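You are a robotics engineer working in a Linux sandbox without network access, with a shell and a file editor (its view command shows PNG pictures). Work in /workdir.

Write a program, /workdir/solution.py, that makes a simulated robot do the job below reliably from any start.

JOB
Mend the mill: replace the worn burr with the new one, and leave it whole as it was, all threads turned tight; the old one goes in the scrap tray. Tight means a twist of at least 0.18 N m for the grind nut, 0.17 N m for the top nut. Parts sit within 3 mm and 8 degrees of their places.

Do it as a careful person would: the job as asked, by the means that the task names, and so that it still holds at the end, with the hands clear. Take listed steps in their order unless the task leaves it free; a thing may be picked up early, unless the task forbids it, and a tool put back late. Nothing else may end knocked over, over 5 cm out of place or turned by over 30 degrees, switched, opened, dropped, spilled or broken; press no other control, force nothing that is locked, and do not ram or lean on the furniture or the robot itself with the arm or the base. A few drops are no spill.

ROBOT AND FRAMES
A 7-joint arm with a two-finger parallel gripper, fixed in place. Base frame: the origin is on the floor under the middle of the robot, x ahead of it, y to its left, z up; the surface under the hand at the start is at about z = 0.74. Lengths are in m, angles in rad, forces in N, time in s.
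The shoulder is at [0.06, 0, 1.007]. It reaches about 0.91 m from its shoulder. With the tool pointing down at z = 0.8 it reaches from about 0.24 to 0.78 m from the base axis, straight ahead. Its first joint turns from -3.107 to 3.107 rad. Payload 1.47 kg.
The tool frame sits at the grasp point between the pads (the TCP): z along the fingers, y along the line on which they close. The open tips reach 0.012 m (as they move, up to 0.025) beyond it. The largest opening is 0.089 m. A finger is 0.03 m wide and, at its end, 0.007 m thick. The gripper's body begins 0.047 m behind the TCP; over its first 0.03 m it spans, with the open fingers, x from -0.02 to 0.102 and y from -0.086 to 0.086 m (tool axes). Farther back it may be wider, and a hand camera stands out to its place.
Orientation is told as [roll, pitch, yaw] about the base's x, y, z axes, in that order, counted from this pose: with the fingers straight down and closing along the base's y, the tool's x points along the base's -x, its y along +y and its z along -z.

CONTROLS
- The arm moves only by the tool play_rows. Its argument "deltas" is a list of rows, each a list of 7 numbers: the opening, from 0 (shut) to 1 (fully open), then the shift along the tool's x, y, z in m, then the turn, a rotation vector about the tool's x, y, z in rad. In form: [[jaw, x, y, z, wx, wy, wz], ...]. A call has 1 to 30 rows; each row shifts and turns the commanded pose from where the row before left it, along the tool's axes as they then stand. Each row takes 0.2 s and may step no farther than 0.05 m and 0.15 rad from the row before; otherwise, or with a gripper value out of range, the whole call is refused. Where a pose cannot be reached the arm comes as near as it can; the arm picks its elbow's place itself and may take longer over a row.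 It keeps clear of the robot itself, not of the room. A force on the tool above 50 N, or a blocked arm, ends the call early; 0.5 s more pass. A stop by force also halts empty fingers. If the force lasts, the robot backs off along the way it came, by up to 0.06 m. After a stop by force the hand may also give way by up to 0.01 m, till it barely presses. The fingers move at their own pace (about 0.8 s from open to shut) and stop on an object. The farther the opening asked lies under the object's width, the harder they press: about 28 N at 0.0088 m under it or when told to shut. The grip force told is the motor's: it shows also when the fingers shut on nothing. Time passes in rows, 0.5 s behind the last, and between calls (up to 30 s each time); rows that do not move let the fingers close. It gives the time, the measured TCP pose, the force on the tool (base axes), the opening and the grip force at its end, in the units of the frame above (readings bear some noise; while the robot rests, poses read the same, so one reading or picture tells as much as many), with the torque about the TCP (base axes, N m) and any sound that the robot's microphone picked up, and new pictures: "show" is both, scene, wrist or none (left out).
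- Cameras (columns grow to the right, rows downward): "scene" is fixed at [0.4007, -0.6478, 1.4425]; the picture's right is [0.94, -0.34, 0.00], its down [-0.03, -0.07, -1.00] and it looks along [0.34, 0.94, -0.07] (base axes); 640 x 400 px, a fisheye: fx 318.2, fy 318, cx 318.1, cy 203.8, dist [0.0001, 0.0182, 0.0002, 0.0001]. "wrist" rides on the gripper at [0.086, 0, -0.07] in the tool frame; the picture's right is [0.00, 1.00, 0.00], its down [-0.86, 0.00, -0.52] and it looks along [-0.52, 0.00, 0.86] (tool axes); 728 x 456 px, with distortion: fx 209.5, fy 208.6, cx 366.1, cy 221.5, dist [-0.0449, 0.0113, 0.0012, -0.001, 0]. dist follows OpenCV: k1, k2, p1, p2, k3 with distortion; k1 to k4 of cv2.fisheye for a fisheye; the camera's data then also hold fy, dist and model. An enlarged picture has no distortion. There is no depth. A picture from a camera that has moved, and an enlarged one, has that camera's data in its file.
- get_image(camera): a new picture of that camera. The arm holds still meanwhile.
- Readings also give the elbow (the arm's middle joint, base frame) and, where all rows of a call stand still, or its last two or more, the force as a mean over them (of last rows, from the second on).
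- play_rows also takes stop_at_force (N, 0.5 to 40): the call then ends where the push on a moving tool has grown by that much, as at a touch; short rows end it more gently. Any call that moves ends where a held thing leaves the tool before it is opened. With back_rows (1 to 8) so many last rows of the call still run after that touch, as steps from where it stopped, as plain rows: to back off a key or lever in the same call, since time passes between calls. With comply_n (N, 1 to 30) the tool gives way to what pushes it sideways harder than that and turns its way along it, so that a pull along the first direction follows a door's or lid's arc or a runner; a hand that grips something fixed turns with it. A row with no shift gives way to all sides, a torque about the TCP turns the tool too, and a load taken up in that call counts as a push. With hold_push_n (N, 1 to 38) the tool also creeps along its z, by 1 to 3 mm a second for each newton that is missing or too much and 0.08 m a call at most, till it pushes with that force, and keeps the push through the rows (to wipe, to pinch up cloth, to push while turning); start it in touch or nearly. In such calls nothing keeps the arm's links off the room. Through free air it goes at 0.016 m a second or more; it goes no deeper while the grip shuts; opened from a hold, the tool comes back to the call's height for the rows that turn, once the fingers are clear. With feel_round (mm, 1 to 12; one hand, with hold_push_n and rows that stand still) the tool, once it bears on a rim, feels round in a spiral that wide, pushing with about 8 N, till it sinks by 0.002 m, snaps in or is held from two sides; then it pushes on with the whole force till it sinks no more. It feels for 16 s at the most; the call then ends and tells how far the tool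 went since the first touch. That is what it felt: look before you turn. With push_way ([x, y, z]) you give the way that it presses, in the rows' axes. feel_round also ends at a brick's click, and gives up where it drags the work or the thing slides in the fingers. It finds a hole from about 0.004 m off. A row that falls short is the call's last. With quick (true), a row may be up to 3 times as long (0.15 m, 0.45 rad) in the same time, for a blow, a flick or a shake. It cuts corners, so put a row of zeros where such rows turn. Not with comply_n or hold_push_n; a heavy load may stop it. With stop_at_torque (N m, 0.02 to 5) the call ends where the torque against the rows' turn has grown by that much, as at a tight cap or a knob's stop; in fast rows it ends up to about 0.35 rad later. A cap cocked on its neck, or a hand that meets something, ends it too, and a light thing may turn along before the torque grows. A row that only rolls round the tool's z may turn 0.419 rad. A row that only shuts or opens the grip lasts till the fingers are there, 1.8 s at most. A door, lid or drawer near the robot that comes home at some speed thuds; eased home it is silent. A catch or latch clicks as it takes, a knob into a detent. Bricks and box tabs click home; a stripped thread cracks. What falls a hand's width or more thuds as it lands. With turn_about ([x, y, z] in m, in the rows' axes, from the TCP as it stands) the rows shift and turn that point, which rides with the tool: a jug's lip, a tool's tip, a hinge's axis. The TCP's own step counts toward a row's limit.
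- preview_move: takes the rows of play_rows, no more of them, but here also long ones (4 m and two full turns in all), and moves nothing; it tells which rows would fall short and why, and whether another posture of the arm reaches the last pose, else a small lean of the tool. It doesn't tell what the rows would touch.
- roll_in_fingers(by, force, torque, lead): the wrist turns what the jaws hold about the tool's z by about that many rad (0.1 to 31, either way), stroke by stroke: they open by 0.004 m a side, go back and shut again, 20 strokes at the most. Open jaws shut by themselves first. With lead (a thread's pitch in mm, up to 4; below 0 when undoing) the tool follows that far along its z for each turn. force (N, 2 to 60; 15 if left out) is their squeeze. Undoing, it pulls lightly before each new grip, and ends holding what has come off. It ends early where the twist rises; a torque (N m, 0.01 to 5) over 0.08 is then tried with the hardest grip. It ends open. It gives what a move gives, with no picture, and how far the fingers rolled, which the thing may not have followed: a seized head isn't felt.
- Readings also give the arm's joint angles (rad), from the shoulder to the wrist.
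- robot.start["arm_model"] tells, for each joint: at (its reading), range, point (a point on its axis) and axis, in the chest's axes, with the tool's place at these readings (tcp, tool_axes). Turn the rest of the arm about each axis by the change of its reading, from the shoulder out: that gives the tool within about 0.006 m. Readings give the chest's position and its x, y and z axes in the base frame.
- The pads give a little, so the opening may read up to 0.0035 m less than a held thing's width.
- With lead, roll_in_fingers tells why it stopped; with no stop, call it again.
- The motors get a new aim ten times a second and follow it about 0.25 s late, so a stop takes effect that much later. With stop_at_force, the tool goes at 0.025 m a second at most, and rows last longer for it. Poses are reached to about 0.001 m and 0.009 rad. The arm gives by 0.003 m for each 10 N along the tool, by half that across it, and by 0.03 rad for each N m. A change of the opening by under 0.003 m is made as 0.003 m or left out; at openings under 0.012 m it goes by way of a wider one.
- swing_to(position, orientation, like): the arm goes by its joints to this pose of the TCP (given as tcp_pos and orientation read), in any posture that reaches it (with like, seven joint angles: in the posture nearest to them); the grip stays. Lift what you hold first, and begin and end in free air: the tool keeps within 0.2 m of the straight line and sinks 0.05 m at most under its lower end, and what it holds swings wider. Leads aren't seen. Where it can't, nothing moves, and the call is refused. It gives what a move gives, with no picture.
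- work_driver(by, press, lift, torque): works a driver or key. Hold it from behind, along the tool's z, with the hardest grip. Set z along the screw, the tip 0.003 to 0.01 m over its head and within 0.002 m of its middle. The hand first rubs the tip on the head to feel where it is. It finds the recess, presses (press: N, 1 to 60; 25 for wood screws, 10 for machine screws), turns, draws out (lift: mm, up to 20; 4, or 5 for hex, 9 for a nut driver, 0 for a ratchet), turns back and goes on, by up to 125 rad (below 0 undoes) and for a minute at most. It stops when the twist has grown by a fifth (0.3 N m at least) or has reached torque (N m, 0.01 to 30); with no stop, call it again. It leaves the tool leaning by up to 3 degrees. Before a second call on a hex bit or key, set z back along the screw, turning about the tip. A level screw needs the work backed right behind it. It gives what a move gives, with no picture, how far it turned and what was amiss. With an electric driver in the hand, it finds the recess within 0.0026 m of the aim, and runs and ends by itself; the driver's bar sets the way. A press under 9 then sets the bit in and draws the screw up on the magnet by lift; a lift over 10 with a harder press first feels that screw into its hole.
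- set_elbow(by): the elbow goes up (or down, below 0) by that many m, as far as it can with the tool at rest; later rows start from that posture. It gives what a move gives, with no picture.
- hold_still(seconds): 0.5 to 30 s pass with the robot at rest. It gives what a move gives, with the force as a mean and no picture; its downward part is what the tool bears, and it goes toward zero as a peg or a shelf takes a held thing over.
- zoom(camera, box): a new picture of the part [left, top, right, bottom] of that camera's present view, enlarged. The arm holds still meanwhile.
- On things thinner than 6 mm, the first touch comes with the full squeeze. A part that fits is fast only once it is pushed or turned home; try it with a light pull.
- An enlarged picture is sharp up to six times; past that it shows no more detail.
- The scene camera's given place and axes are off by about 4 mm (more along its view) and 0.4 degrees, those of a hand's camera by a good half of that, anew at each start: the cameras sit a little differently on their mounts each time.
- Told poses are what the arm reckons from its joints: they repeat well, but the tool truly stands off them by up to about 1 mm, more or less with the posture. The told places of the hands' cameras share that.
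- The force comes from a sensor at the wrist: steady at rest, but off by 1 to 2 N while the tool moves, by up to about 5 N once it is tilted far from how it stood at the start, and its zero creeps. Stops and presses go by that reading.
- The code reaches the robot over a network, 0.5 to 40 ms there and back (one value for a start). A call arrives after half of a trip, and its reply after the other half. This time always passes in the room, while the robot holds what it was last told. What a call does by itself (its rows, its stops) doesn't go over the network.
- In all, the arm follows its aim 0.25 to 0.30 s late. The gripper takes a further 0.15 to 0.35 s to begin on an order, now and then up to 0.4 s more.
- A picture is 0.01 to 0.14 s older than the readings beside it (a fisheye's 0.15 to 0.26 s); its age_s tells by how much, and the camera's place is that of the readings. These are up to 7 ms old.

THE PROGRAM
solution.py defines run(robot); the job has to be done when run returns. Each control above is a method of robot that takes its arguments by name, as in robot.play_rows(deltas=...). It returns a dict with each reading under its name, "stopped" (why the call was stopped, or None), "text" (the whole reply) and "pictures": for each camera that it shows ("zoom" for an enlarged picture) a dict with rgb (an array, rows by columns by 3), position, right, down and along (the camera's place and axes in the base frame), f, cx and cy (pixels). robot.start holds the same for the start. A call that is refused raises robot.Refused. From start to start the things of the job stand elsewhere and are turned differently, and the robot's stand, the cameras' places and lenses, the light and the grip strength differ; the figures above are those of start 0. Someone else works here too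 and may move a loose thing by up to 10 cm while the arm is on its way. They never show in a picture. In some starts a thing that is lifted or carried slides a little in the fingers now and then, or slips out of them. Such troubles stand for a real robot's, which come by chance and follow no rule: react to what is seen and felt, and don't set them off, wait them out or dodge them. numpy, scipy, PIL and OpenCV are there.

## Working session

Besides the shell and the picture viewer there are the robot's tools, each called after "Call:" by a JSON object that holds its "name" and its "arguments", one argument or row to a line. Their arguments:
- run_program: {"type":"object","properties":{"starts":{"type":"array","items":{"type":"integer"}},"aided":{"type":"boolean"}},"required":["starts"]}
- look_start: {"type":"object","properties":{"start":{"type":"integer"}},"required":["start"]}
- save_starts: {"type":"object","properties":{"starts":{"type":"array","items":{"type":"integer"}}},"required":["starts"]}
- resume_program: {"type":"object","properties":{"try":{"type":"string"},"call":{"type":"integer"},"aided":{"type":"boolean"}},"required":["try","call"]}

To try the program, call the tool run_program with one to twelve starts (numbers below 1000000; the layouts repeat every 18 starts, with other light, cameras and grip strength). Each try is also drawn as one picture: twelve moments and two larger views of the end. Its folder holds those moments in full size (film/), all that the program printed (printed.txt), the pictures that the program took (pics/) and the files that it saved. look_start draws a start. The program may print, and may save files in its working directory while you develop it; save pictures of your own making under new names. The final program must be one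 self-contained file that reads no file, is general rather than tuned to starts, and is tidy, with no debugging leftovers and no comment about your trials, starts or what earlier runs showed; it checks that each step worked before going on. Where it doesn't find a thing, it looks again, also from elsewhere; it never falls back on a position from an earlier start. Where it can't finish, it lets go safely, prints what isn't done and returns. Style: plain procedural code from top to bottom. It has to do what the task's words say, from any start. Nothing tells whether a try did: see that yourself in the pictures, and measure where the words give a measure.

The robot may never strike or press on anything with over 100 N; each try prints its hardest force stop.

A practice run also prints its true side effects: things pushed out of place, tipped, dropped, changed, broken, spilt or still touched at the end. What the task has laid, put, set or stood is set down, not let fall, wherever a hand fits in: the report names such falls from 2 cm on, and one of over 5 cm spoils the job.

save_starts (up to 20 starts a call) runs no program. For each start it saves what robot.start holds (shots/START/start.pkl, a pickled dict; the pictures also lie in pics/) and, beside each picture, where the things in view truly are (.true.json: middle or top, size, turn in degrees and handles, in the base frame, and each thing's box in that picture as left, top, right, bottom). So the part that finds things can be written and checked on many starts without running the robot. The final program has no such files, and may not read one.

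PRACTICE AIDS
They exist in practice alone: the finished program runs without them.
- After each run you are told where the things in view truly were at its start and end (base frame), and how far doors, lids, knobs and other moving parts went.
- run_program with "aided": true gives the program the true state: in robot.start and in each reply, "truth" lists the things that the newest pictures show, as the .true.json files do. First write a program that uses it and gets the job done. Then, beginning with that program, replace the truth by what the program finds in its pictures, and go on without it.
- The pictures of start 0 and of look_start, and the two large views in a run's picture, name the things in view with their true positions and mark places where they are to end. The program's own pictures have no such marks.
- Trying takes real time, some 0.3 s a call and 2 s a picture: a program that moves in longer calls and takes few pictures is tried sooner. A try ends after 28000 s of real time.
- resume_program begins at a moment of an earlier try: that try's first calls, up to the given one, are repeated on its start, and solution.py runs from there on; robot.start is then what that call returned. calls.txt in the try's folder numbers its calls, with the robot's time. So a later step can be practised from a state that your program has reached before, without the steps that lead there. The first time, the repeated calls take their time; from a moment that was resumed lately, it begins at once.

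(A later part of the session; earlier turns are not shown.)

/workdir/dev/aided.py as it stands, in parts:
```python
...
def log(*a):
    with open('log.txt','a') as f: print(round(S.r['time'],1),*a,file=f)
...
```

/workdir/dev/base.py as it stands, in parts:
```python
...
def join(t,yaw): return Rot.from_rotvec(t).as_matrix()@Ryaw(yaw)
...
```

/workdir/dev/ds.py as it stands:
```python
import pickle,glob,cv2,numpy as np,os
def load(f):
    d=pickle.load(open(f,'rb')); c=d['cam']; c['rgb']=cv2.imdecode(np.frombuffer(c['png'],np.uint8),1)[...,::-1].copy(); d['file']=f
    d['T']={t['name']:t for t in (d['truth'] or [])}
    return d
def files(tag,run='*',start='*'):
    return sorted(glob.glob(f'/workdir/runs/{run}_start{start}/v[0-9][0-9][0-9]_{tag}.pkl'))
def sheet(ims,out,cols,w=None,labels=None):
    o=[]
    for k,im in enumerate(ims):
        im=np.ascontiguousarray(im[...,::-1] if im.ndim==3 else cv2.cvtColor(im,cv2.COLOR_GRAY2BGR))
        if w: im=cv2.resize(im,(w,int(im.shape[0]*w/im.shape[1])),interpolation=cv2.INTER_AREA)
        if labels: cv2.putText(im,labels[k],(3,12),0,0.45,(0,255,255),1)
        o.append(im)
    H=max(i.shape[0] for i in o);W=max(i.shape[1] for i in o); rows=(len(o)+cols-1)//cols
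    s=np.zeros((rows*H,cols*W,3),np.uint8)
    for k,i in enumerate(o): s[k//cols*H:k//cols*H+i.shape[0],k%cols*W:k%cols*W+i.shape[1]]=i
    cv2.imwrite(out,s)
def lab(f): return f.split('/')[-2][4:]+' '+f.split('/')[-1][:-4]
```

View /tmp/a.png

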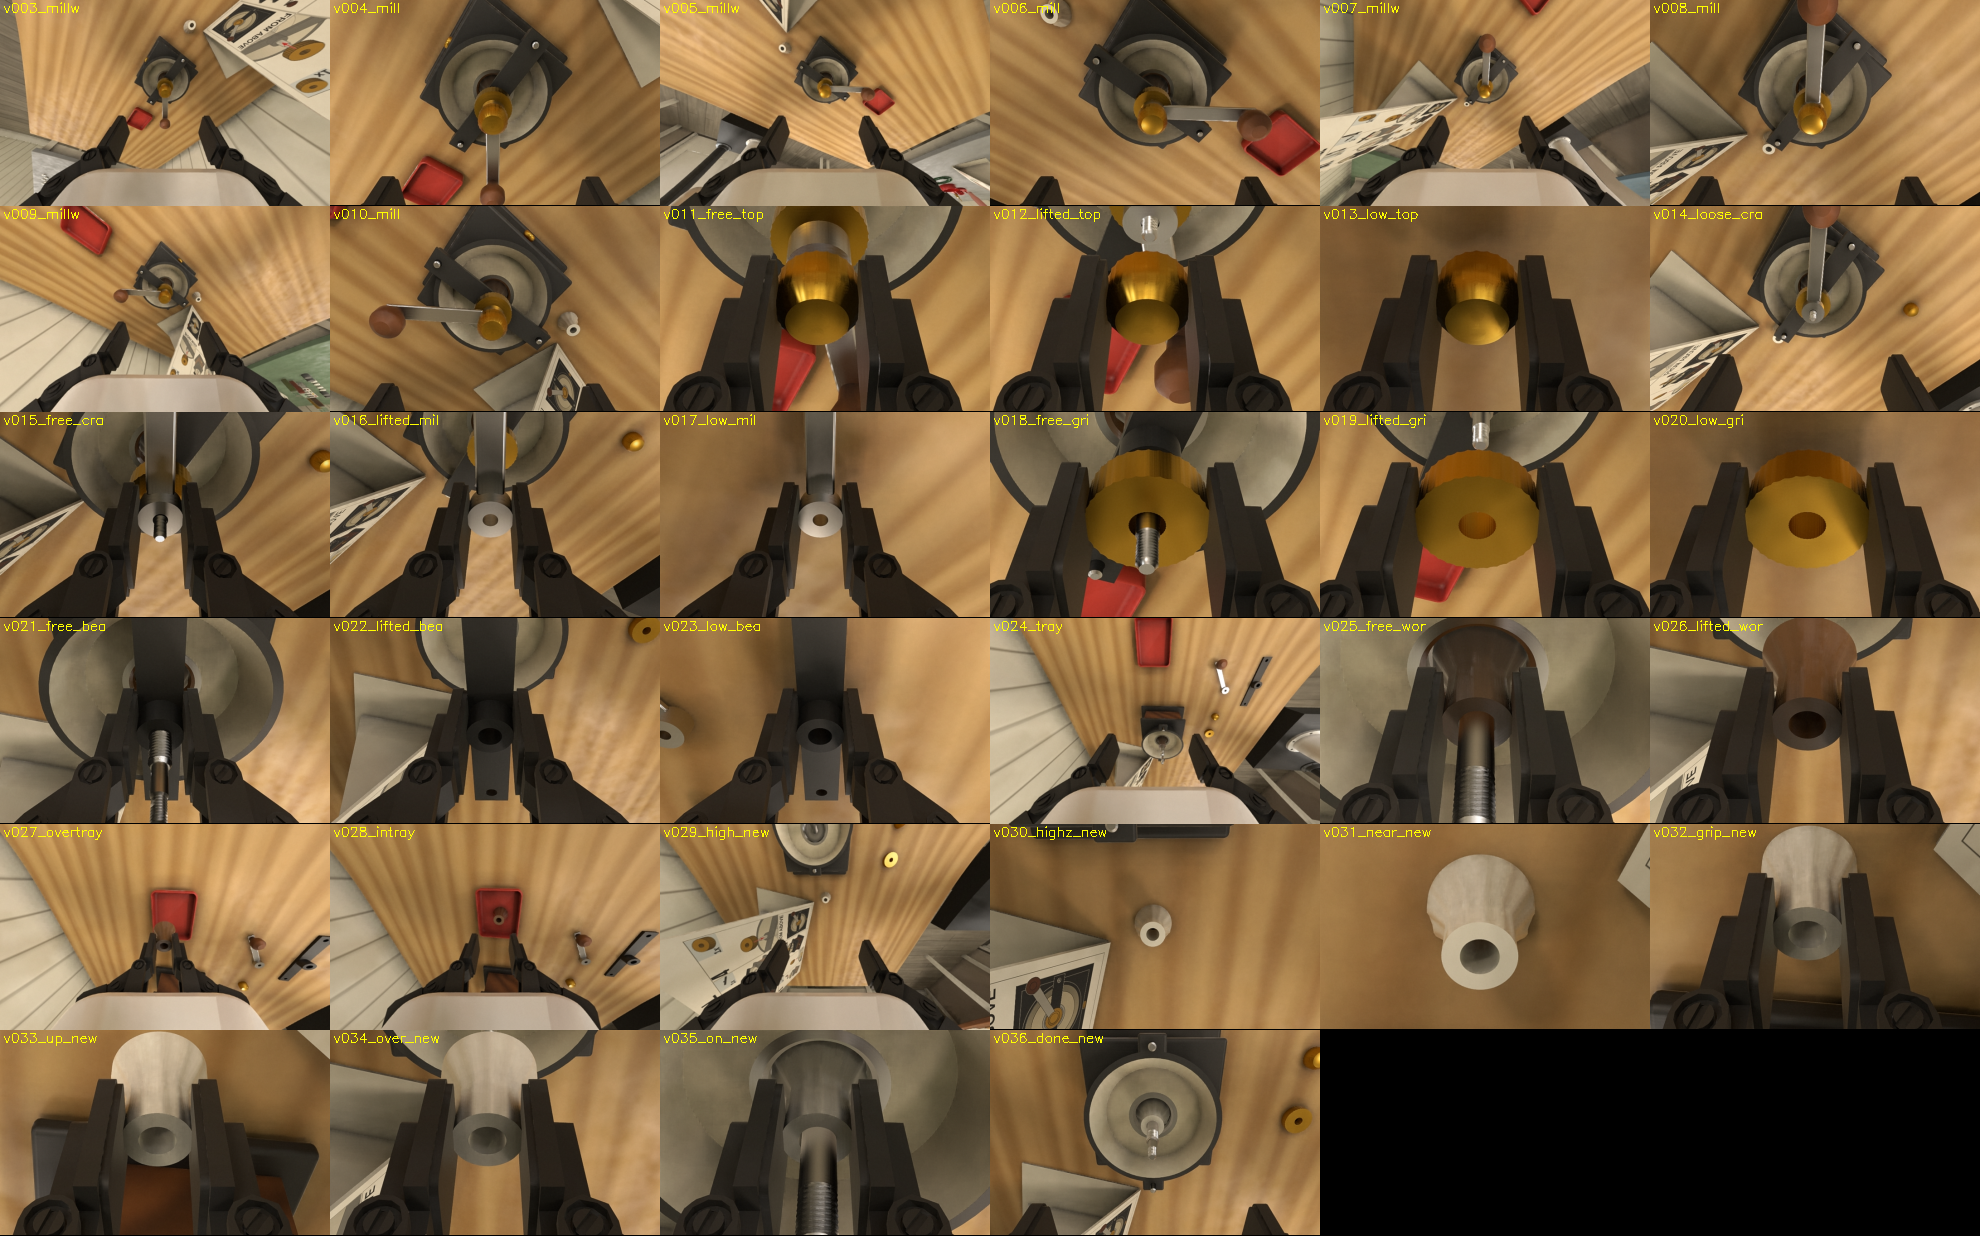

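View /tmp/b.png

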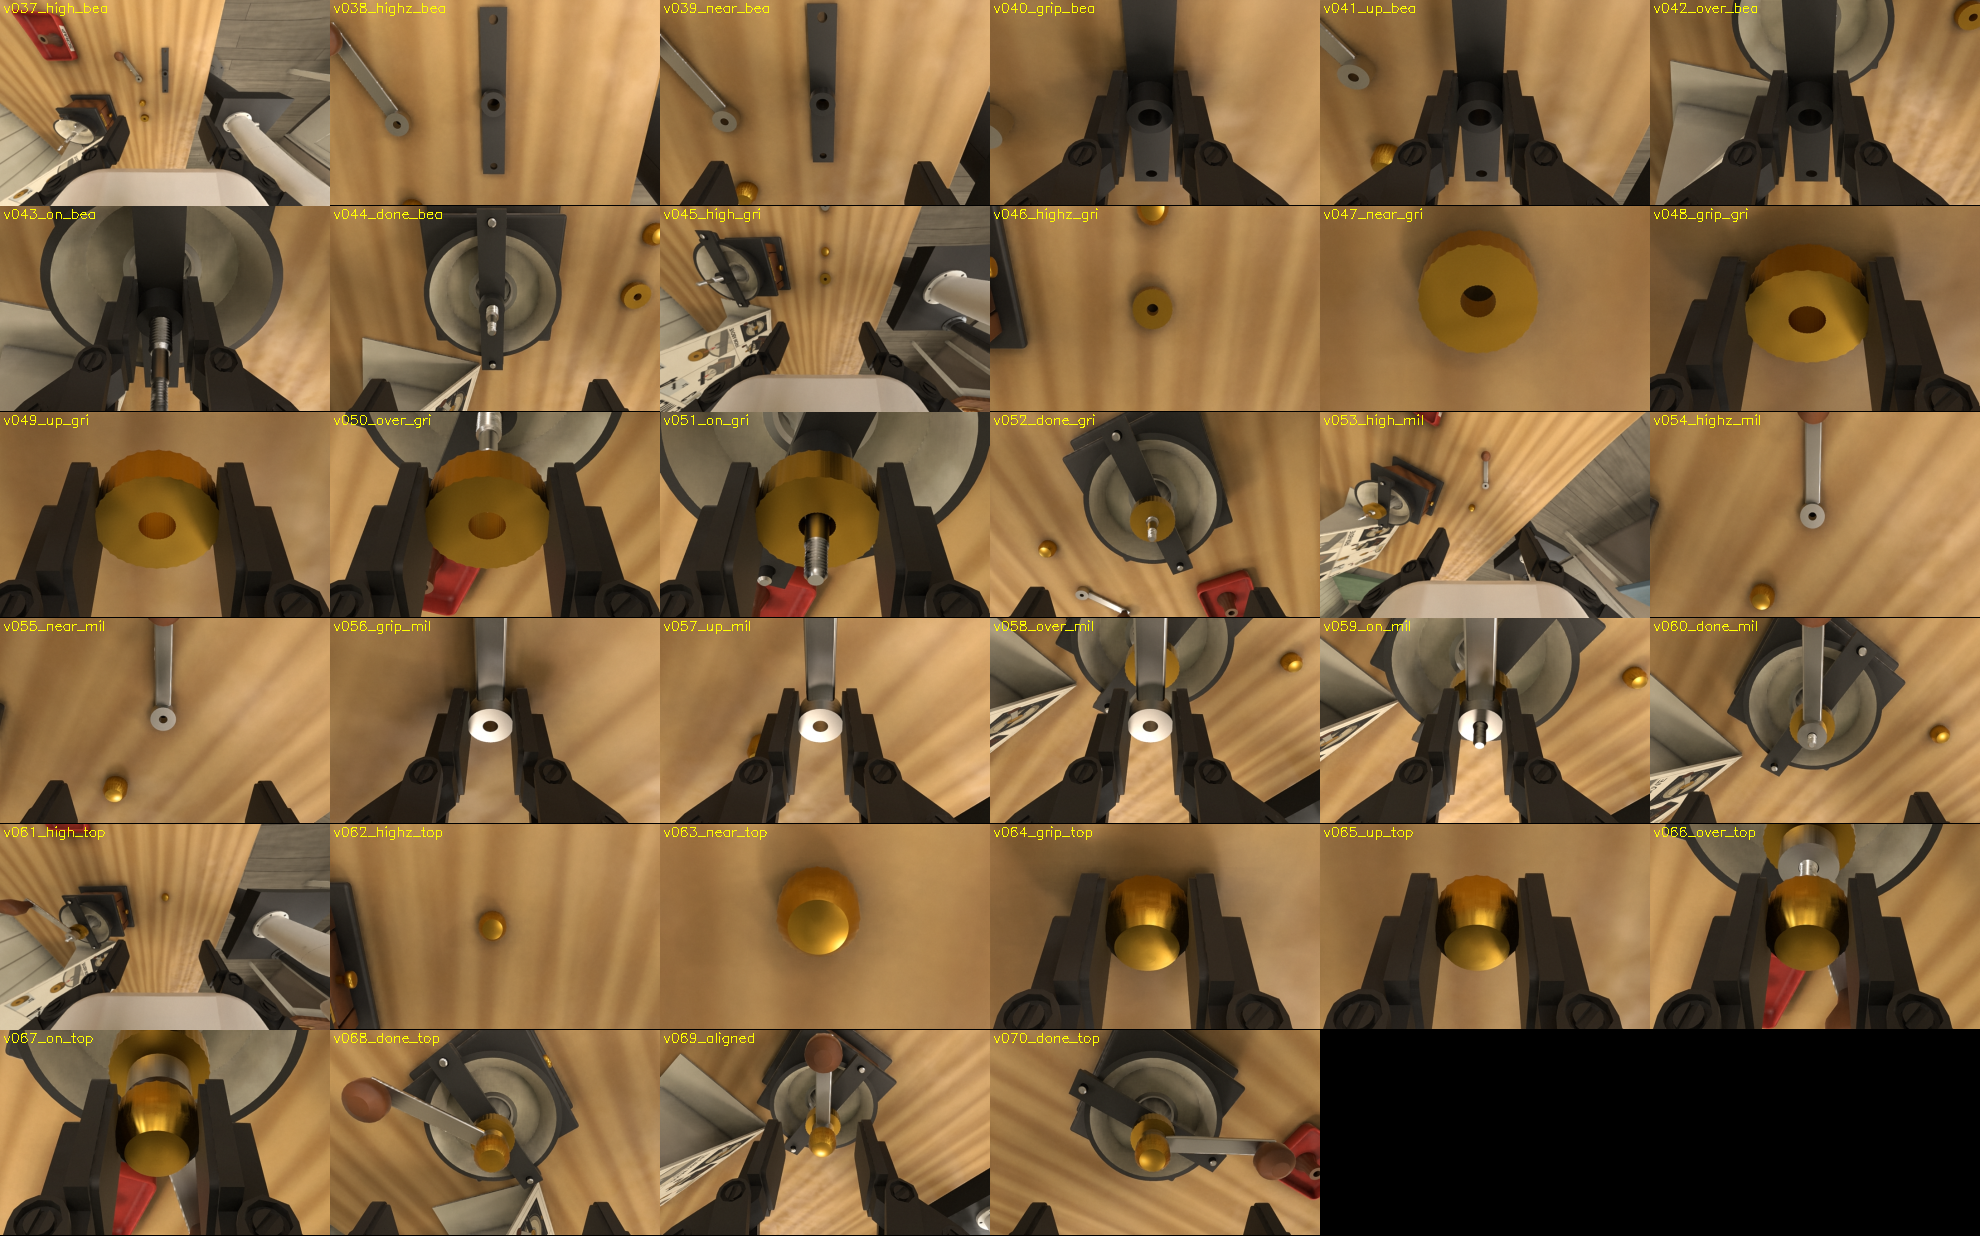

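```bash
cd /workdir/runs; grep -v '^[0-9.]*  \(un\|on\)' 017_start3/log.txt | tail -12 | cut -c1-220; echo; grep -v '^[0-9.]*  \(un\|on\)' 017_start7/log.txt | tail -14| cut -c1-220; tail -5 017_start3/calls.txt | cut -c1-300; tail -5 017_start7/calls.txt | cut -c1-300; for d in 017*; do echo $d $(tail -1 $d/log.txt | cut -c1-100); done
```

```text
95.4 free_top offset [-0.2  0.4 20.3] tilt 0 yaw 98.0 gap 0.0248 gf 28.1 [0.635, 0.03, 0.929]
96.6 lifted_top offset [-0.4 -0.1 19.5] tilt 0 yaw 98.0 gap 0.0248 gf 28.3 [0.635, 0.029, 0.959]
101.7 STOP stopped in row 23: the held thing left the tool; the commanded pose is now the measured one 0.0
101.7 LOST top nut stopped in row 23: the held thing left the tool; the commanded pose is now the measured one [0.4805, -0.0005, 0.9781] ['heard: thud']
105.5 {'name': 'top nut', 'centre': [0.491, 0.001, 0.749], 'size': [0.025, 0.025, 0.019], 'yaw': -23.0, 'tilt': 0, 'foot_top_z': [0.74, 0.759]}

241.8 free_wor offset [-0.3 -0.5 32.3] tilt 0 yaw -90.0 gap 0.0207 gf 27.7 [0.635, 0.03, 0.848]
244.4 lifted_wor offset [-0.1 -1.3 32. ] tilt 0 yaw -90.0 gap 0.0207 gf 28.4 [0.636, 0.03, 0.959]
247.5 tray [0.665, -0.23, 0.744]
266.9 grip_new offset [ 0.2 -1.2 31.6] tilt 0 yaw 65.0 gap 0.0204 gf 27.9 [0.783, 0.004, 0.757]
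268.5 up_new offset [ 0.4 -1.  32.1] tilt 0 yaw 65.0 gap 0.0204 gf 27.7 [0.783, 0.004, 0.807]
272.3 over_new offset [-0.3 -1.4 31.7] tilt 0 yaw 65.0 gap 0.0204 gf 27.6 [0.635, 0.031, 0.953]
278.3 touch new burr 0.8795 want 0.88 [0.0, -0.2, -0.1] stopped in row 23: the force on the tool changed by as much as was asked; the commanded pose now lies on the row's line, as far along as the tool got
278.3 on_new offset [ 0.4 -1.1 31.6] tilt 0 yaw 65.0 gap 0.0204 gf 27.7 [0.635, 0.03, 0.848]
282.6 placed {'name': 'new burr', 'centre': [0.634, 0.03, 0.848], 'size': [0.034, 0.034, 0.034], 'yaw': 65.0, 'tilt': 0, 'foot_top_z': [0.831, 0.865]}
295.5 grip_bea offset [ 0.2 -0.6 17.5] tilt 0 yaw -90.0 gap 0.0219 gf 27.9 [0.347, -0.131, 0.749]
297.1 up_bea offset [-1.1 -0.5 17.1] tilt 0 yaw -90.0 gap 0.0219 gf 27.5 [0.347, -0.13, 0.799]
298.5 STOP stopped in row 5: the held thing left the tool; the commanded pose is now the measured one 0.0
298.5 LOST bearing bridge stopped in row 5: the held thing left the tool; the commanded pose is now the measured one [0.3458, -0.1315, 0.9684] ['heard: thud']
302.3 {'name': 'bearing bridge', 'centre': [0.366, -0.13, 0.749], 'size': [0.15, 0.022, 0.018], 'yaw': -90.0, 'tilt': 0, 'foot_top_z': [0.74, 0.758]}
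32 96.6 s zoom
33 101.7 s play_rows
34 104.2 s hold_still
35 105.5 s play_rows
36 105.5 s get_image
144 297.1 s zoom
145 298.5 s play_rows
146 301.0 s hold_still
147 302.3 s play_rows
148 302.3 s get_image
017_start0 576.0 crank {'name': 'mill crank', 'centre': [0.657, -0.208, 0.916], 'size': [0.11, 0.026, 0.036], '
017_start1 147.4 {'name': 'grind nut', 'centre': [0.628, 0.027, 0.891], 'size': [0.036, 0.036, 0.012], 'yaw': 1
017_start10 148.7 {'name': 'grind nut', 'centre': [0.469, -0.497, 0.891], 'size': [0.036, 0.036, 0.012], 'yaw':
017_start15 34.8 {'name': 'top nut', 'centre': [0.633, 0.231, 0.921], 'size': [0.025, 0.025, 0.019], 'yaw': 154.
017_start16 579.8 crank {'name': 'mill crank', 'centre': [0.706, -0.108, 0.916], 'size': [0.11, 0.026, 0.036], '
017_start2 305.9 up_bea offset [ 1. 1.8 17.6] tilt 0 yaw -90.0 gap 0.0221 gf 28.4 [0.343, -0.08, 0.799]
017_start3 105.5 {'name': 'top nut', 'centre': [0.491, 0.001, 0.749], 'size': [0.025, 0.025, 0.019], 'yaw': -23
017_start4 477.9 {'name': 'top nut', 'centre': [0.421, -0.118, 0.749], 'size': [0.025, 0.025, 0.019], 'yaw': -1
017_start5 313.0 {'name': 'bearing bridge', 'centre': [0.297, -0.111, 0.749], 'size': [0.15, 0.022, 0.018], 'ya
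017_start6 272.1 {'name': 'new burr', 'centre': [0.44, 0.065, 0.757], 'size': [0.034, 0.034, 0.034], 'yaw': -29
017_start7 302.3 {'name': 'bearing bridge', 'centre': [0.366, -0.13, 0.749], 'size': [0.15, 0.022, 0.018], 'yaw
017_start8 308.0 up_bea offset [-0.9 0. 17.1] tilt 0 yaw -90.0 gap 0.022 gf 27.8 [0.346, -0.13, 0.799]
```

```bash
cd /workdir/dev; python -c "
from ds import *
fs=files('mill',start=16)[:2]+files('done_new',start=16)+files('done_bea',start=16)+files('mill',start=5)[:1]+files('mill',start=7)[:1]
sheet([load(f)['cam']['rgb'] for f in fs],'/tmp/a.png',2,None,[lab(f) for f in fs])
"; cat ../runs/017_start16/pics/*wrist*.json | head -40
```

```text
{"position": [0.213, 0.1157, 1.2743], "right": [0.0002, 1.0, 0.0], "down": [0.8561, -0.0002, 0.5168], "along": [0.5168, -0.0001, -0.8561], "f": 209.5, "cx": 366.1, "cy": 221.5, "fy": 208.6, "dist": [-0.0449, 0.0113, 0.0012, -0.001, 0], "model": "radial", "age_s": 0.039}{"position": [0.6842, 0.0003, 1.1908], "right": [-0.0004, -1.0, 0.0012], "down": [-0.8554, 0.0009, 0.5179], "along": [-0.5179, -0.0009, -0.8554], "f": 209.5, "cx": 366.1, "cy": 221.5, "fy": 208.6, "dist": [-0.0449, 0.0113, 0.0012, -0.001, 0], "model": "radial", "age_s": 0.036}{"position": [0.6344, -0.0002, 1.09], "right": [0.8147, 0.5799, -0.0009], "down": [0.4964, -0.6965, 0.5183], "along": [0.2999, -0.4226, -0.8553], "f": 209.5, "cx": 366.1, "cy": 221.5, "fy": 208.6, "dist": [-0.0449, 0.0113, 0.0012, -0.001, 0], "model": "radial", "age_s": 0.032}{"position": [0.7528, -0.0182, 1.09], "right": [0.5976, -0.8017, -0.0001], "down": [-0.6855, -0.5111, 0.5186], "along": [-0.4159, -0.3098, -0.8551], "f": 209.5, "cx": 366.1, "cy": 221.5, "fy": 208.6, "dist": [-0.0449, 0.0113, 0.0012, -0.001, 0], "model": "radial", "age_s": 0.043}{"position": [0.7365,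 -0.138, 1.0899], "right": [-0.7917, -0.6109, -0.0027], "down": [-0.5235, 0.6762, 0.5184], "along": [-0.3148, 0.4118, -0.8552], "f": 209.5, "cx": 366.1, "cy": 221.5, "fy": 208.6, "dist": [-0.0449, 0.0113, 0.0012, -0.001, 0], "model": "radial", "age_s": 0.054}{"position": [0.6179, -0.1238, 1.0899], "right": [-0.6276, 0.7786, 0.0011], "down": [0.6656, 0.5358, 0.5194], "along": [0.4038, 0.3267, -0.8546], "f": 209.5, "cx": 366.1, "cy": 221.5, "fy": 208.6, "dist": [-0.0449, 0.0113, 0.0012, -0.001, 0], "model": "radial", "age_s": 0.032}{"position": [0.6964, -0.2831, 1.0619], "right": [-0.9989, -0.0015, -0.0461], "down": [-0.0245, 0.8638, 0.5034], "along": [0.039, 0.504, -0.8629], "f": 209.5, "cx": 366.1, "cy": 221.5, "fy": 208.6, "dist": [-0.0449, 0.0113, 0.0012, -0.001, 0], "model": "radial", "age_s": 0.045}{"position": [0.7034, -0.4101, 0.9471], "right": [-0.9885, -0.0089, -0.1514], "down": [-0.0764, 0.8916, 0.4463], "along": [0.131, 0.4527, -0.882], "f": 209.5, "cx": 366.1, "cy": 221.5, "fy": 208.6, "dist": [-0.0449, 0.0113, 0.0012, -0.001, 0], "model": "radial", "age_s": 0.027}{"position": [0.6975, -0.4073, 0.9449], "right": [-0.9916, 0.0007, -0.129], "down": [-0.0584, 0.8891, 0.4541], "along": [0.1151, 0.4578, -0.8816], "f": 209.5, "cx": 366.1, "cy": 221.5, "fy": 208.6, "dist": [-0.0449, 0.0113, 0.0012, -0.001, 0], "model": "radial", "age_s": 0.053}{"position": [0.6657, -0.0079, 1.0603], "right": [-1.0, 0.0059, -0.0063], "down": [0.0018, 0.8575, 0.5145], "along": [0.0084, 0.5145, -0.8574], "f": 209.5, "cx": 366.1, "cy": 221.5, "fy": 208.6, "dist": [-0.0449, 0.0113, 0.0012, -0.001, 0], "model": "radial", "age_s": 0.052}{"position": [0.3939, -0.3154, 1.0599], "right": [-1.0, -0.0013, -0.0004], "down": [-0.0013, 0.856, 0.517], "along": [-0.0003, 0.5169, -0.856], "f": 209.5,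 "cx": 366.1, "cy": 221.5, "fy": 208.6, "dist": [-0.0449, 0.0113, 0.0012, -0.001, 0], "model": "radial", "age_s": 0.044}{"position": [0.4839, -0.1146, 1.0593], "right": [-1.0, 0.001, -0.0032], "down": [-0.0008, 0.8562, 0.5167], "along": [0.0033, 0.5167, -0.8562], "f": 209.5, "cx": 366.1, "cy": 221.5, "fy": 208.6, "dist": [-0.0449, 0.0113, 0.0012, -0.001, 0], "model": "radial", "age_s": 0.041}{"position": [0.5291, -0.2844, 1.061], "right": [-0.8544, -0.5196, -0.0027], "down": [-0.4465, 0.7313, 0.5155], "along": [-0.2659, 0.4417, -0.8569], "f": 209.5, "cx": 366.1, "cy": 221.5, "fy": 208.6, "dist": [-0.0449, 0.0113, 0.0012, -0.001, 0], "model": "radial", "age_s": 0.033}{"position": [0.4841, -0.1962, 1.0597], "right": [-1.0, 0.0002, -0.0011], "down": [-0.0004, 0.8557, 0.5175], "along": [0.0011, 0.5175, -0.8557], "f": 209.5, "cx": 366.1, "cy": 221.5, "fy": 208.6, "dist": [-0.0449, 0.0113, 0.0012, -0.001, 0], "model": "radial", "age_s": 0.036}
```

View /tmp/a.png

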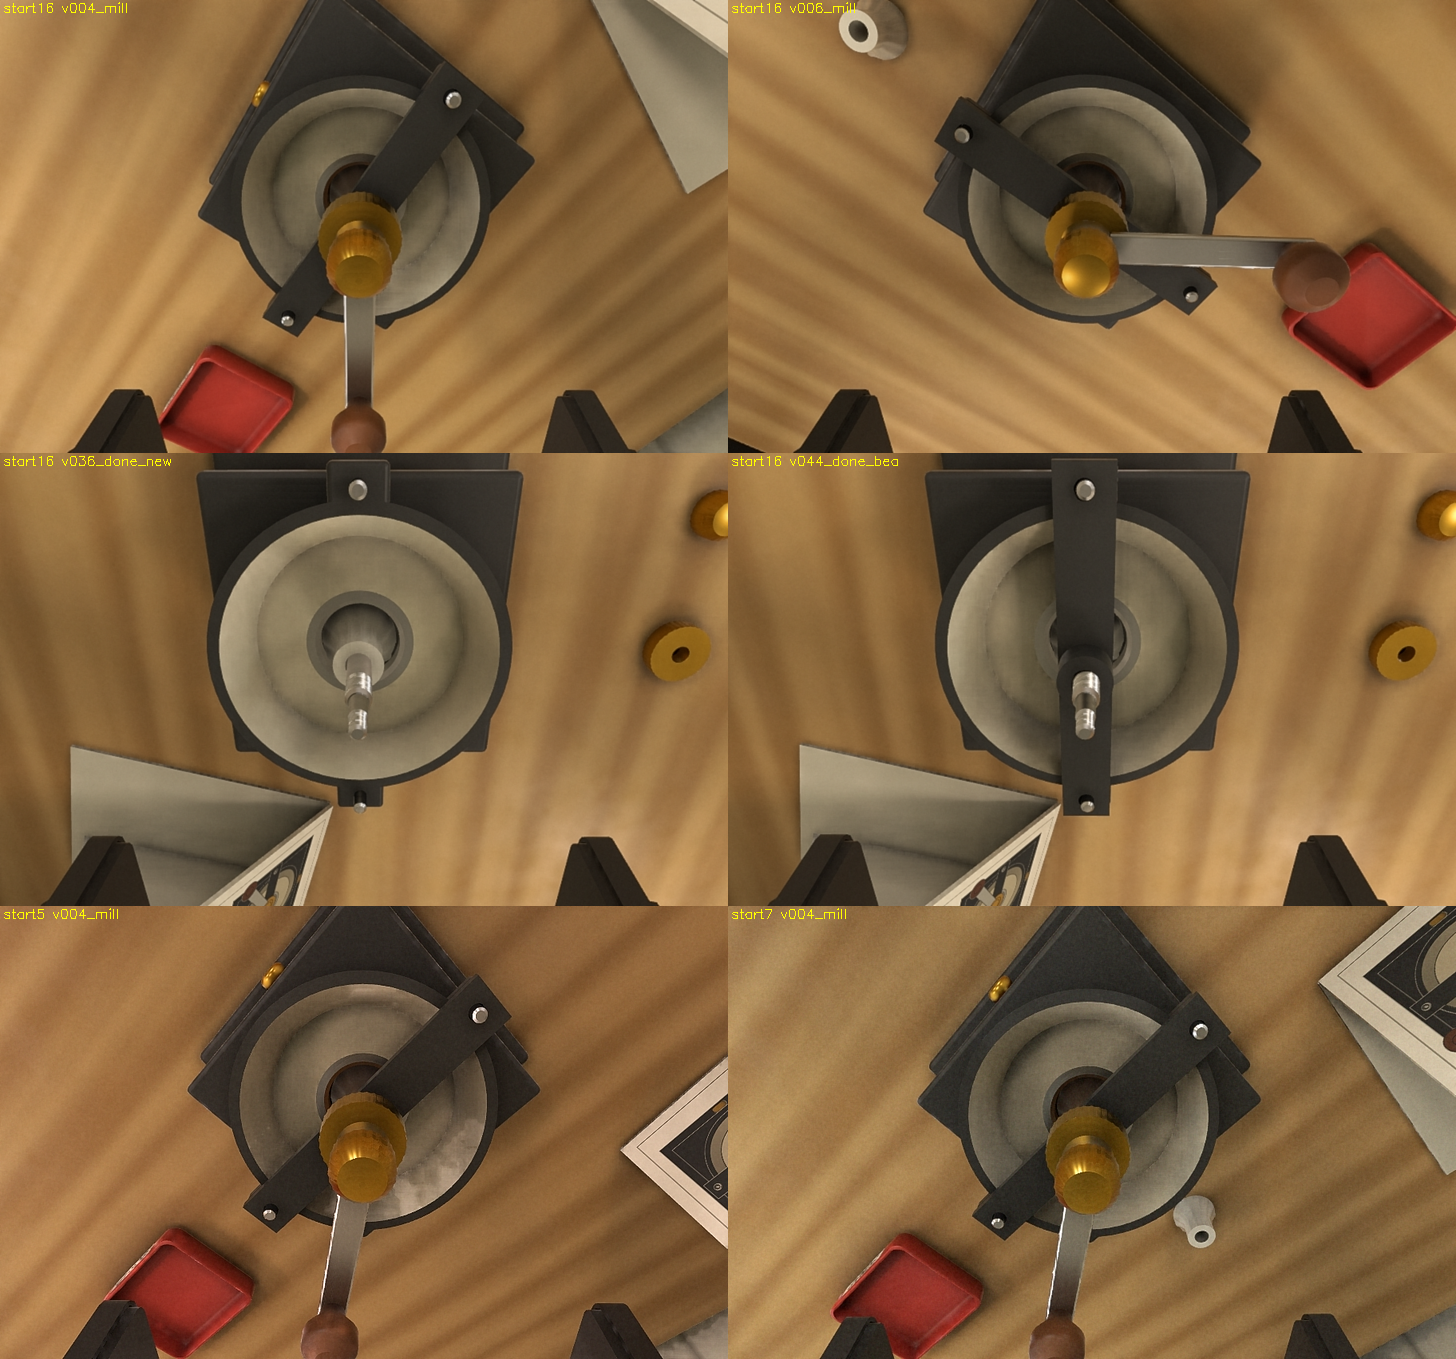

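```bash
cd /workdir/dev; cat > v0.py <<'E'
import numpy as np, cv2
from scipy.spatial.transform import Rotation as Rot
from scipy.optimize import least_squares
def mkview(c,cal=np.zeros(6)):
    A=np.array([c['right'],c['down'],c['along']],float); u,_,vt=np.linalg.svd(A); A=u@vt
    v=dict(pos=np.array(c['position'])+A.T@cal[:3],axes=Rot.from_rotvec(cal[3:]).as_matrix().T@A,f=np.array([c['f'],c.get('fy',c['f'])]),c=np.array([c['cx'],c['cy']]),dist=c.get('dist'),rgb=c['rgb'])
    v['log']=np.log(cv2.GaussianBlur(c['rgb'].astype(np.float32),(0,0),1.0)+12)
    return v
def project(v,P):
    d=(P-v['pos'])@v['axes'].T; z=np.maximum(d[...,2],1e-3); x=d[...,0]/z; y=d[...,1]/z
    if v['dist'] is not None:
        k1,k2,p1,p2=v['dist'][:4]; r2=x*x+y*y; g=1+k1*r2+k2*r2*r2
        x,y=x*g+2*p1*x*y+p2*(r2+2*x*x),y*g+p1*(r2+2*y*y)+2*p2*x*y
    return np.stack([x,y],-1)*v['f']+v['c']
def sample(img,uv):
    from scipy.ndimage import map_coordinates
    if img.ndim==2: return map_coordinates(img,[uv[...,1],uv[...,0]],order=1,mode='nearest')
    return np.stack([sample(img[...,k],uv) for k in range(img.shape[2])],-1)
def ortho(v,c,half,res,img=None):
    g=np.arange(-half,half+res/2,res); X,Y=np.meshgrid(c[0]+g,c[1]-g); uv=project(v,np.stack([X,Y,0*X+c[2]],-1)).astype(np.float32)
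    return cv2.remap(v['rgb'] if img is None else img,uv[...,0],uv[...,1],cv2.INTER_LINEAR)
def circ(v,c,r,w,sign=0,n=120,free=(0,1,3)):
    """returns x,y,z,r by radial edges"""
    q=np.array([*c,r]); a=np.arange(n)*2*np.pi/n; N=np.stack([np.cos(a),np.sin(a),0*a],1); free=list(free)
    for w in (w,w/2,max(w/4,0.0006)):
        s=np.linspace(-w,w,41); P=q[:3]+N[:,None]*(q[3]+s)[None,:,None]
        I=sample(v['rgb'].astype(np.float32) if 'lin' not in v else v['lin'],project(v,P))
        from scipy.ndimage import gaussian_filter1d
        g=gaussian_filter1d(I,2.0,axis=1,order=1,mode='nearest'); g=sign*g.mean(-1) if sign else np.linalg.norm(g,axis=-1)
        k=np.clip(g.argmax(1),1,39); i=np.arange(n); a0,a1,a2=g[i,k-1],g[i,k],g[i,k+1]; off=np.clip(0.5*(a0-a2)/np.minimum(a0-2*a1+a2,-1e-6),-1,1)
        E=q[:3]+N*(q[3]+s[k]+off*(s[1]-s[0]))[:,None]; ok=(a1>0.3*np.percentile(a1,70))&(k>1)&(k<39); E=E[ok]
        def res(x):
            u=q.copy(); u[free]=x; d=E-v['pos']; H=v['pos']+d*((u[2]-v['pos'][2])/d[:,2])[:,None]
            return (np.linalg.norm((H-u[:3])[:,:2],axis=1)-u[3])*1000
        o=least_squares(res,q[free],loss='cauchy',f_scale=0.2,x_scale=0.001); q[free]=o.x
    return q,(np.abs(o.fun)<0.3).sum()/n,np.median(np.abs(o.fun))
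E
cat > t1.py <<'E'
from ds import *; from v0 import *
np.set_printoptions(precision=2,suppress=True,linewidth=160)
for s in (0,1,2,3,4,5,6,7,8,10,15,16):
    out=[]
    for f in files('mill',start=s):
        d=load(f); v=mkview(d['cam']); M=np.array(d['T']['top nut']['centre']); M[2]=0.865
        q,fr,m=circ(v,M,0.056,0.005,-1); out.append([*(q[:2]-M[:2])*1000,q[3]*1000,fr,m])
    out=np.array(out); print(s,out.mean(0),out[:,2],out[:,:2].ravel())
E
python t1.py
```

```text
0 [ 0.05 -0.42 56.77  0.73  0.05] [56.82 56.79 56.75 56.72] [-0.28  0.03  0.09 -0.12  0.59 -0.2  -0.23 -1.38]
1 [ 0.35  1.67 56.89  0.74  0.06] [56.94 56.88 56.87 56.85] [-2.89  4.04  2.62  4.63  3.65 -0.55 -1.96 -1.44]
2 [ 1.51  0.14 56.75  0.75  0.07] [56.85 56.7  56.71 56.74] [ 2.49  0.16  1.84 -0.58  0.93 -0.06  0.78  1.03]
3 [-0.27 -0.1  56.52  0.7   0.05] [56.51 56.47 56.52 56.57] [-1.47 -1.99 -2.24  0.79  0.54  1.66  2.08 -0.88]
4 [-0.56 -0.07 57.42  0.8   0.05] [57.49 57.4  57.39 57.37] [ 0.52  1.15  0.65 -0.81 -1.67 -1.3  -1.75  0.69]
5 [-1.11 -0.65 58.19  0.77  0.06] [58.15 58.19 58.24 58.2 ] [-3.51  1.97  1.38  1.83  1.28 -3.23 -3.59 -3.16]
6 [ 0.65  0.13 57.19  0.78  0.06] [57.13 57.19 57.12 57.34] [ 0.63 -0.86 -0.33 -0.15  0.67  1.08  1.61  0.45]
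7 [-0.67 -1.2  57.21  0.74  0.07] [57.22 57.2  57.27 57.14] [ 0.14 -4.12 -3.23 -1.97 -1.49  1.65  1.91 -0.34]
8 [-0.11 -0.43 56.51  0.78  0.06] [56.52 56.5  56.51 56.51] [-3.06 -5.08 -4.94  2.63  2.88  4.03  4.67 -3.3 ]
10 [ 0.56 -0.82 56.97  0.75  0.06] [57.01 57.05 56.93 56.9 ] [-1.63 -0.65  0.4   1.27  2.88 -0.9   0.58 -2.98]
15 [-0.47 -0.29 58.48  0.74  0.06] [58.49 58.52 58.49 58.41] [ 0.64 -1.05 -1.01 -1.47 -1.62  0.5   0.13  0.85]
16 [-0.61 -0.06 56.42  0.81  0.06] [56.44 56.43 56.46 56.36] [-3.23 -0.15 -1.14  2.55  1.88  0.43  0.07 -3.06]
```

```bash
cd /workdir/dev; cat > t2.py <<'E'
from ds import *; from v0 import *
np.set_printoptions(precision=2,suppress=True,linewidth=180)
RR=0.057
for s in (0,1,2,3,4,5,6,7,8,10,15,16):
    obs=[]
    for f in files('mill',start=s)+files('millw',start=s)+files('survey',start=s)+files('loose_cra',start=s)+files('aligned',start=s)+files('free_cra',start=s)+files('free_bea',start=s):
        d=load(f); v=mkview(d['cam'])
        if 'mill.pkl' in f: M=np.array(d['T']['top nut']['centre']); M[2]=0.865
        q,fr,m=circ(v,M,RR,0.007,-1); q,fr,m=circ(v,q[:3],q[3],0.002,-1); 
        c=v['pos']+(q[:3]-v['pos'])*RR/q[3]
        obs.append((d['tag'],v,c,fr))
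    use=[o for o in obs if o[0] in('mill',)]
    def corr(x,o): 
        v=o[1]; loc=v['axes']@(o[2]-v['pos']); return v['pos']+v['axes'].T@(Rot.from_rotvec(x[5:8]).as_matrix()@loc+x[2:5])
    def res(x): return np.concatenate([(corr(x,o)-[x[0],x[1],0.865])/0.0003 for o in use]+[x[2:5]/0.003,x[5:8]/0.004])
    x=least_squares(res,np.r_[M[:2],np.zeros(6)],x_scale=0.001).x
    print(s,'M',(x[:2]-M[:2])*1000,'cal',x[2:]*1000)
    print('   ',' '.join(f"{o[0]}{np.round((corr(x,o)-[x[0],x[1],0.865])*1000,1)}" for o in obs))
E
python t2.py
```

```text
0 M [ 0.05 -0.38] cal [ 0.39  0.47 -0.8  -0.14  0.09 -0.  ]
    mill[0.2 0.3 0.2] mill[-0.1 -0.3  0.1] mill[-0.   0.3 -0.1] mill[-0.1 -0.4 -0.2] millw[-0.   0.7  0.4] millw[-0.   0.1  0.1] millw[0.5 0.1 0. ] millw[-0.2 -0.9 -0.3] survey[1.1 0.6 2.2] loose_cra[0.6 0.2 0.1] aligned[-0.6  0.1 -1.7] free_cra[-0.3 -0.   0.4] free_bea[0.  0.2 0.4]
1 M [0.28 1.68] cal [ 0.47  3.06  1.45 -1.44  0.18  0.02]
    mill[-0.2  0.   0.2] mill[ 0.  -0.2 -0. ] mill[ 0.2  0.  -0. ] mill[-0.   0.1 -0.2] millw[-0.5 -0.1  0.7] millw[0.2 0.1 0.5] millw[ 0.6 -0.  -0.3] millw[-0.  -0.2 -0.2] survey[0.5 0.3 0.6] loose_cra[-0.  -0.2 -0. ] free_cra[-0.3 -0.1  0.1]
2 M [1.46 0.17] cal [-0.66 -0.12 -1.26  0.22 -0.32 -0.09]
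    mill[ 0.1 -0.2  0.4] mill[ 0.  -0.  -0.2] mill[ 0.2  0.1 -0.2] mill[-0.3  0.1 -0. ] millw[-0.2 -0.5  0.7] millw[ 0.1  0.2 -0.1] millw[ 0.6  0.4 -0.2] millw[-0.2 -0.1  0.6] survey[1.9 0.5 1. ] loose_cra[ 0.9  0.4 -0.1] free_cra[-0.3  0.1  0.2] free_bea[0.  0.2 0.1]
3 M [-0.28 -0.17] cal [ 1.9  -0.16 -2.41  0.25  0.79  0.16]
    mill[-0.2  0.1 -0. ] mill[-0.  -0.  -0.2] mill[-0.1 -0.2 -0. ] mill[0.3 0.1 0.2] millw[-0.5  0.1  0.2] millw[-0.   0.2 -0.3] millw[ 0.3 -0.3  0.1] millw[ 0.3 -0.4  0.2] survey[0.8 0.1 0.2]
4 M [-0.59 -0.01] cal [-1.36 -0.27  1.7  -0.03 -0.6  -0.11]
    mill[0.1 0.1 0.3] mill[ 0.   0.1 -0. ] mill[-0.2 -0.1 -0.1] mill[ 0.1 -0.1 -0.2] millw[-0.4  0.   0.7] millw[0.  0.5 0.4] millw[ 0.3 -0.1  0.3] millw[ 0.1 -0.7  0.3] survey[-0.3  0.2  0.4] loose_cra[0.4 0.3 0.3] free_cra[0.2 0.1 0.2] free_bea[0.2 0.3 0. ]
5 M [-1.13 -0.65] cal [-0.12  1.78  6.56 -1.27 -0.13 -0.05]
    mill[ 0.   0.  -0.2] mill[-0.   0.1  0. ] mill[-0.  -0.1  0.2] mill[0. 0. 0.] millw[-0.3  0.2 -0.1] millw[-0.   0.3 -0.3] millw[ 0.6 -0.   0.2] millw[ 0.1 -0.3 -0. ] survey[ 0.6  0.2 -0.8] loose_cra[-0.1 -0.6 -0.5] free_cra[-0.1  0.2  0.5] free_bea[0.2 0.2 0.5]
6 M [0.61 0.08] cal [ 0.51 -0.76  0.34  0.26  0.13 -0.02]
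    mill[-0.  -0.  -0.3] mill[ 0.  -0.1 -0. ] mill[ 0.1  0.1 -0.3] mill[-0.1  0.   0.6] millw[-0.4 -0.   0.3] millw[0.1 0.3 0.9] millw[ 0.5 -0.   0.2] millw[-0.2 -0.4  0.9] survey[0.5 0.9 0.1] loose_cra[ 0.4  0.2 -0. ] free_cra[-0.2 -0.1  0.3] free_bea[-0.6  0.2  0.1]
7 M [-0.6 -1.2] cal [ 1.28 -2.01 -0.4   1.    0.54  0.08]
    mill[-0.  -0.2  0.1] mill[ 0.1  0.  -0. ] mill[0.  0.1 0.3] mill[-0.1  0.1 -0.3] millw[-0.4 -0.   0.5] millw[0.1 0.4 0.3] millw[0.5 0.2 0.6] millw[-0.  -0.2 -0.2] survey[0.8 0.8 1. ] loose_cra[ 0.1 -0.5  0.1] free_cra[-0.3  0.5  0.6] free_bea[-0.   1.1  0.3]
8 M [-0.11 -0.51] cal [ 4.96 -0.44 -2.6   0.38  2.08  0.41]
    mill[0.1 0.  0.1] mill[-0.2  0.1 -0. ] mill[ 0.  -0.2 -0. ] mill[ 0.  0. -0.] millw[-0.3  0.1  0.7] millw[0.4 0.7 1.2] millw[ 0.6 -0.2  0.4] millw[-0.1 -0.4  0.7] survey[0.1 0.2 1.4] loose_cra[ 0.   0.2 -0.3] free_cra[ 0.1  0.1 -0.3] free_bea[-0.   0.2 -0.3]
10 M [ 0.59 -0.82] cal [ 1.95 -0.19 -0.27 -0.01  0.94  0.16]
    mill[-0.   0.1  0.2] mill[-0.1 -0.1  0.3] mill[ 0.1 -0.  -0.2] mill[ 0.   0.  -0.3] millw[-0.2  0.4  0.2] millw[0.2 0.1 0.5] millw[ 0.3 -0.4  0.1] millw[-0.3 -0.   0.4] survey[1.9 1.3 1.1] loose_cra[-0.1 -0.4  0.3] free_cra[ 0.2 -0.1  0.3]
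15 M [-0.44 -0.25] cal [ 0.11 -2.07  5.32  0.44  0.08  0.01]
    mill[-0.1 -0.1  0.1] mill[ 0.1 -0.   0.2] mill[-0.   0.1  0. ] mill[-0.   0.  -0.2] millw[-0.4 -0.2  0.7] millw[0.2 0.3 0.5] millw[0.4 0.2 0.2] millw[ 0.  -0.3  0. ] survey[ 0.1  0.1 -1.3]
16 M [-0.6  -0.08] cal [ 2.2   1.44 -1.8  -0.43  0.9   0.19]
    mill[0.  0.3 0. ] mill[-0.1 -0.   0. ] mill[-0.2 -0.   0.2] mill[ 0.2 -0.3 -0.3] millw[-0.4  0.5  0.3] millw[-0.   0.3 -0. ] millw[0.2 0.  0.1] millw[ 0.  -0.6 -0.3] survey[ 0.1 -0.1  1.2] loose_cra[-0.1  0.1 -0.4] aligned[-0.2 -0.2 -0.6] free_cra[-0.1 -0.   0.1] free_bea[0.3 0.2 0.2]
```

```bash
cd /workdir/dev; cat >> v0.py <<'E'
def calib(s):
    import ds,os,pickle
    fn=f'/tmp/cal_{s}.pkl'
    if os.path.exists(fn): return pickle.load(open(fn,'rb'))
    obs=[]; RR=0.057
    for f in ds.files('mill',run='017',start=s):
        d=ds.load(f); v=mkview(d['cam']); M=np.array(d['T']['top nut']['centre']); M[2]=0.865
        q,fr,m=circ(v,M,RR,0.007,-1); q,fr,m=circ(v,q[:3],q[3],0.002,-1); obs.append((v,v['pos']+(q[:3]-v['pos'])*RR/q[3]))
    def corr(x,o): 
        v=o[0]; loc=v['axes']@(o[1]-v['pos']); return v['pos']+v['axes'].T@(Rot.from_rotvec(x[5:8]).as_matrix()@loc+x[2:5])
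    def res(x): return np.concatenate([(corr(x,o)-[x[0],x[1],0.865])/0.0003 for o in obs]+[x[2:5]/0.003,x[5:8]/0.004])
    x=least_squares(res,np.r_[M[:2],np.zeros(6)],x_scale=0.001).x
    pickle.dump((x[:2],x[2:]),open(fn,'wb')); return x[:2],x[2:]
E
python -c "
from ds import *
fs=[files(t,start=0)[0] for t in ('near_top','over_top','near_mil','over_mil','near_bea','over_bea','near_new','over_new')]
sheet([load(f)['cam']['rgb'] for f in fs],'/tmp/a.png',2,None,[lab(f) for f in fs])
"
```

```text
(no output)
```

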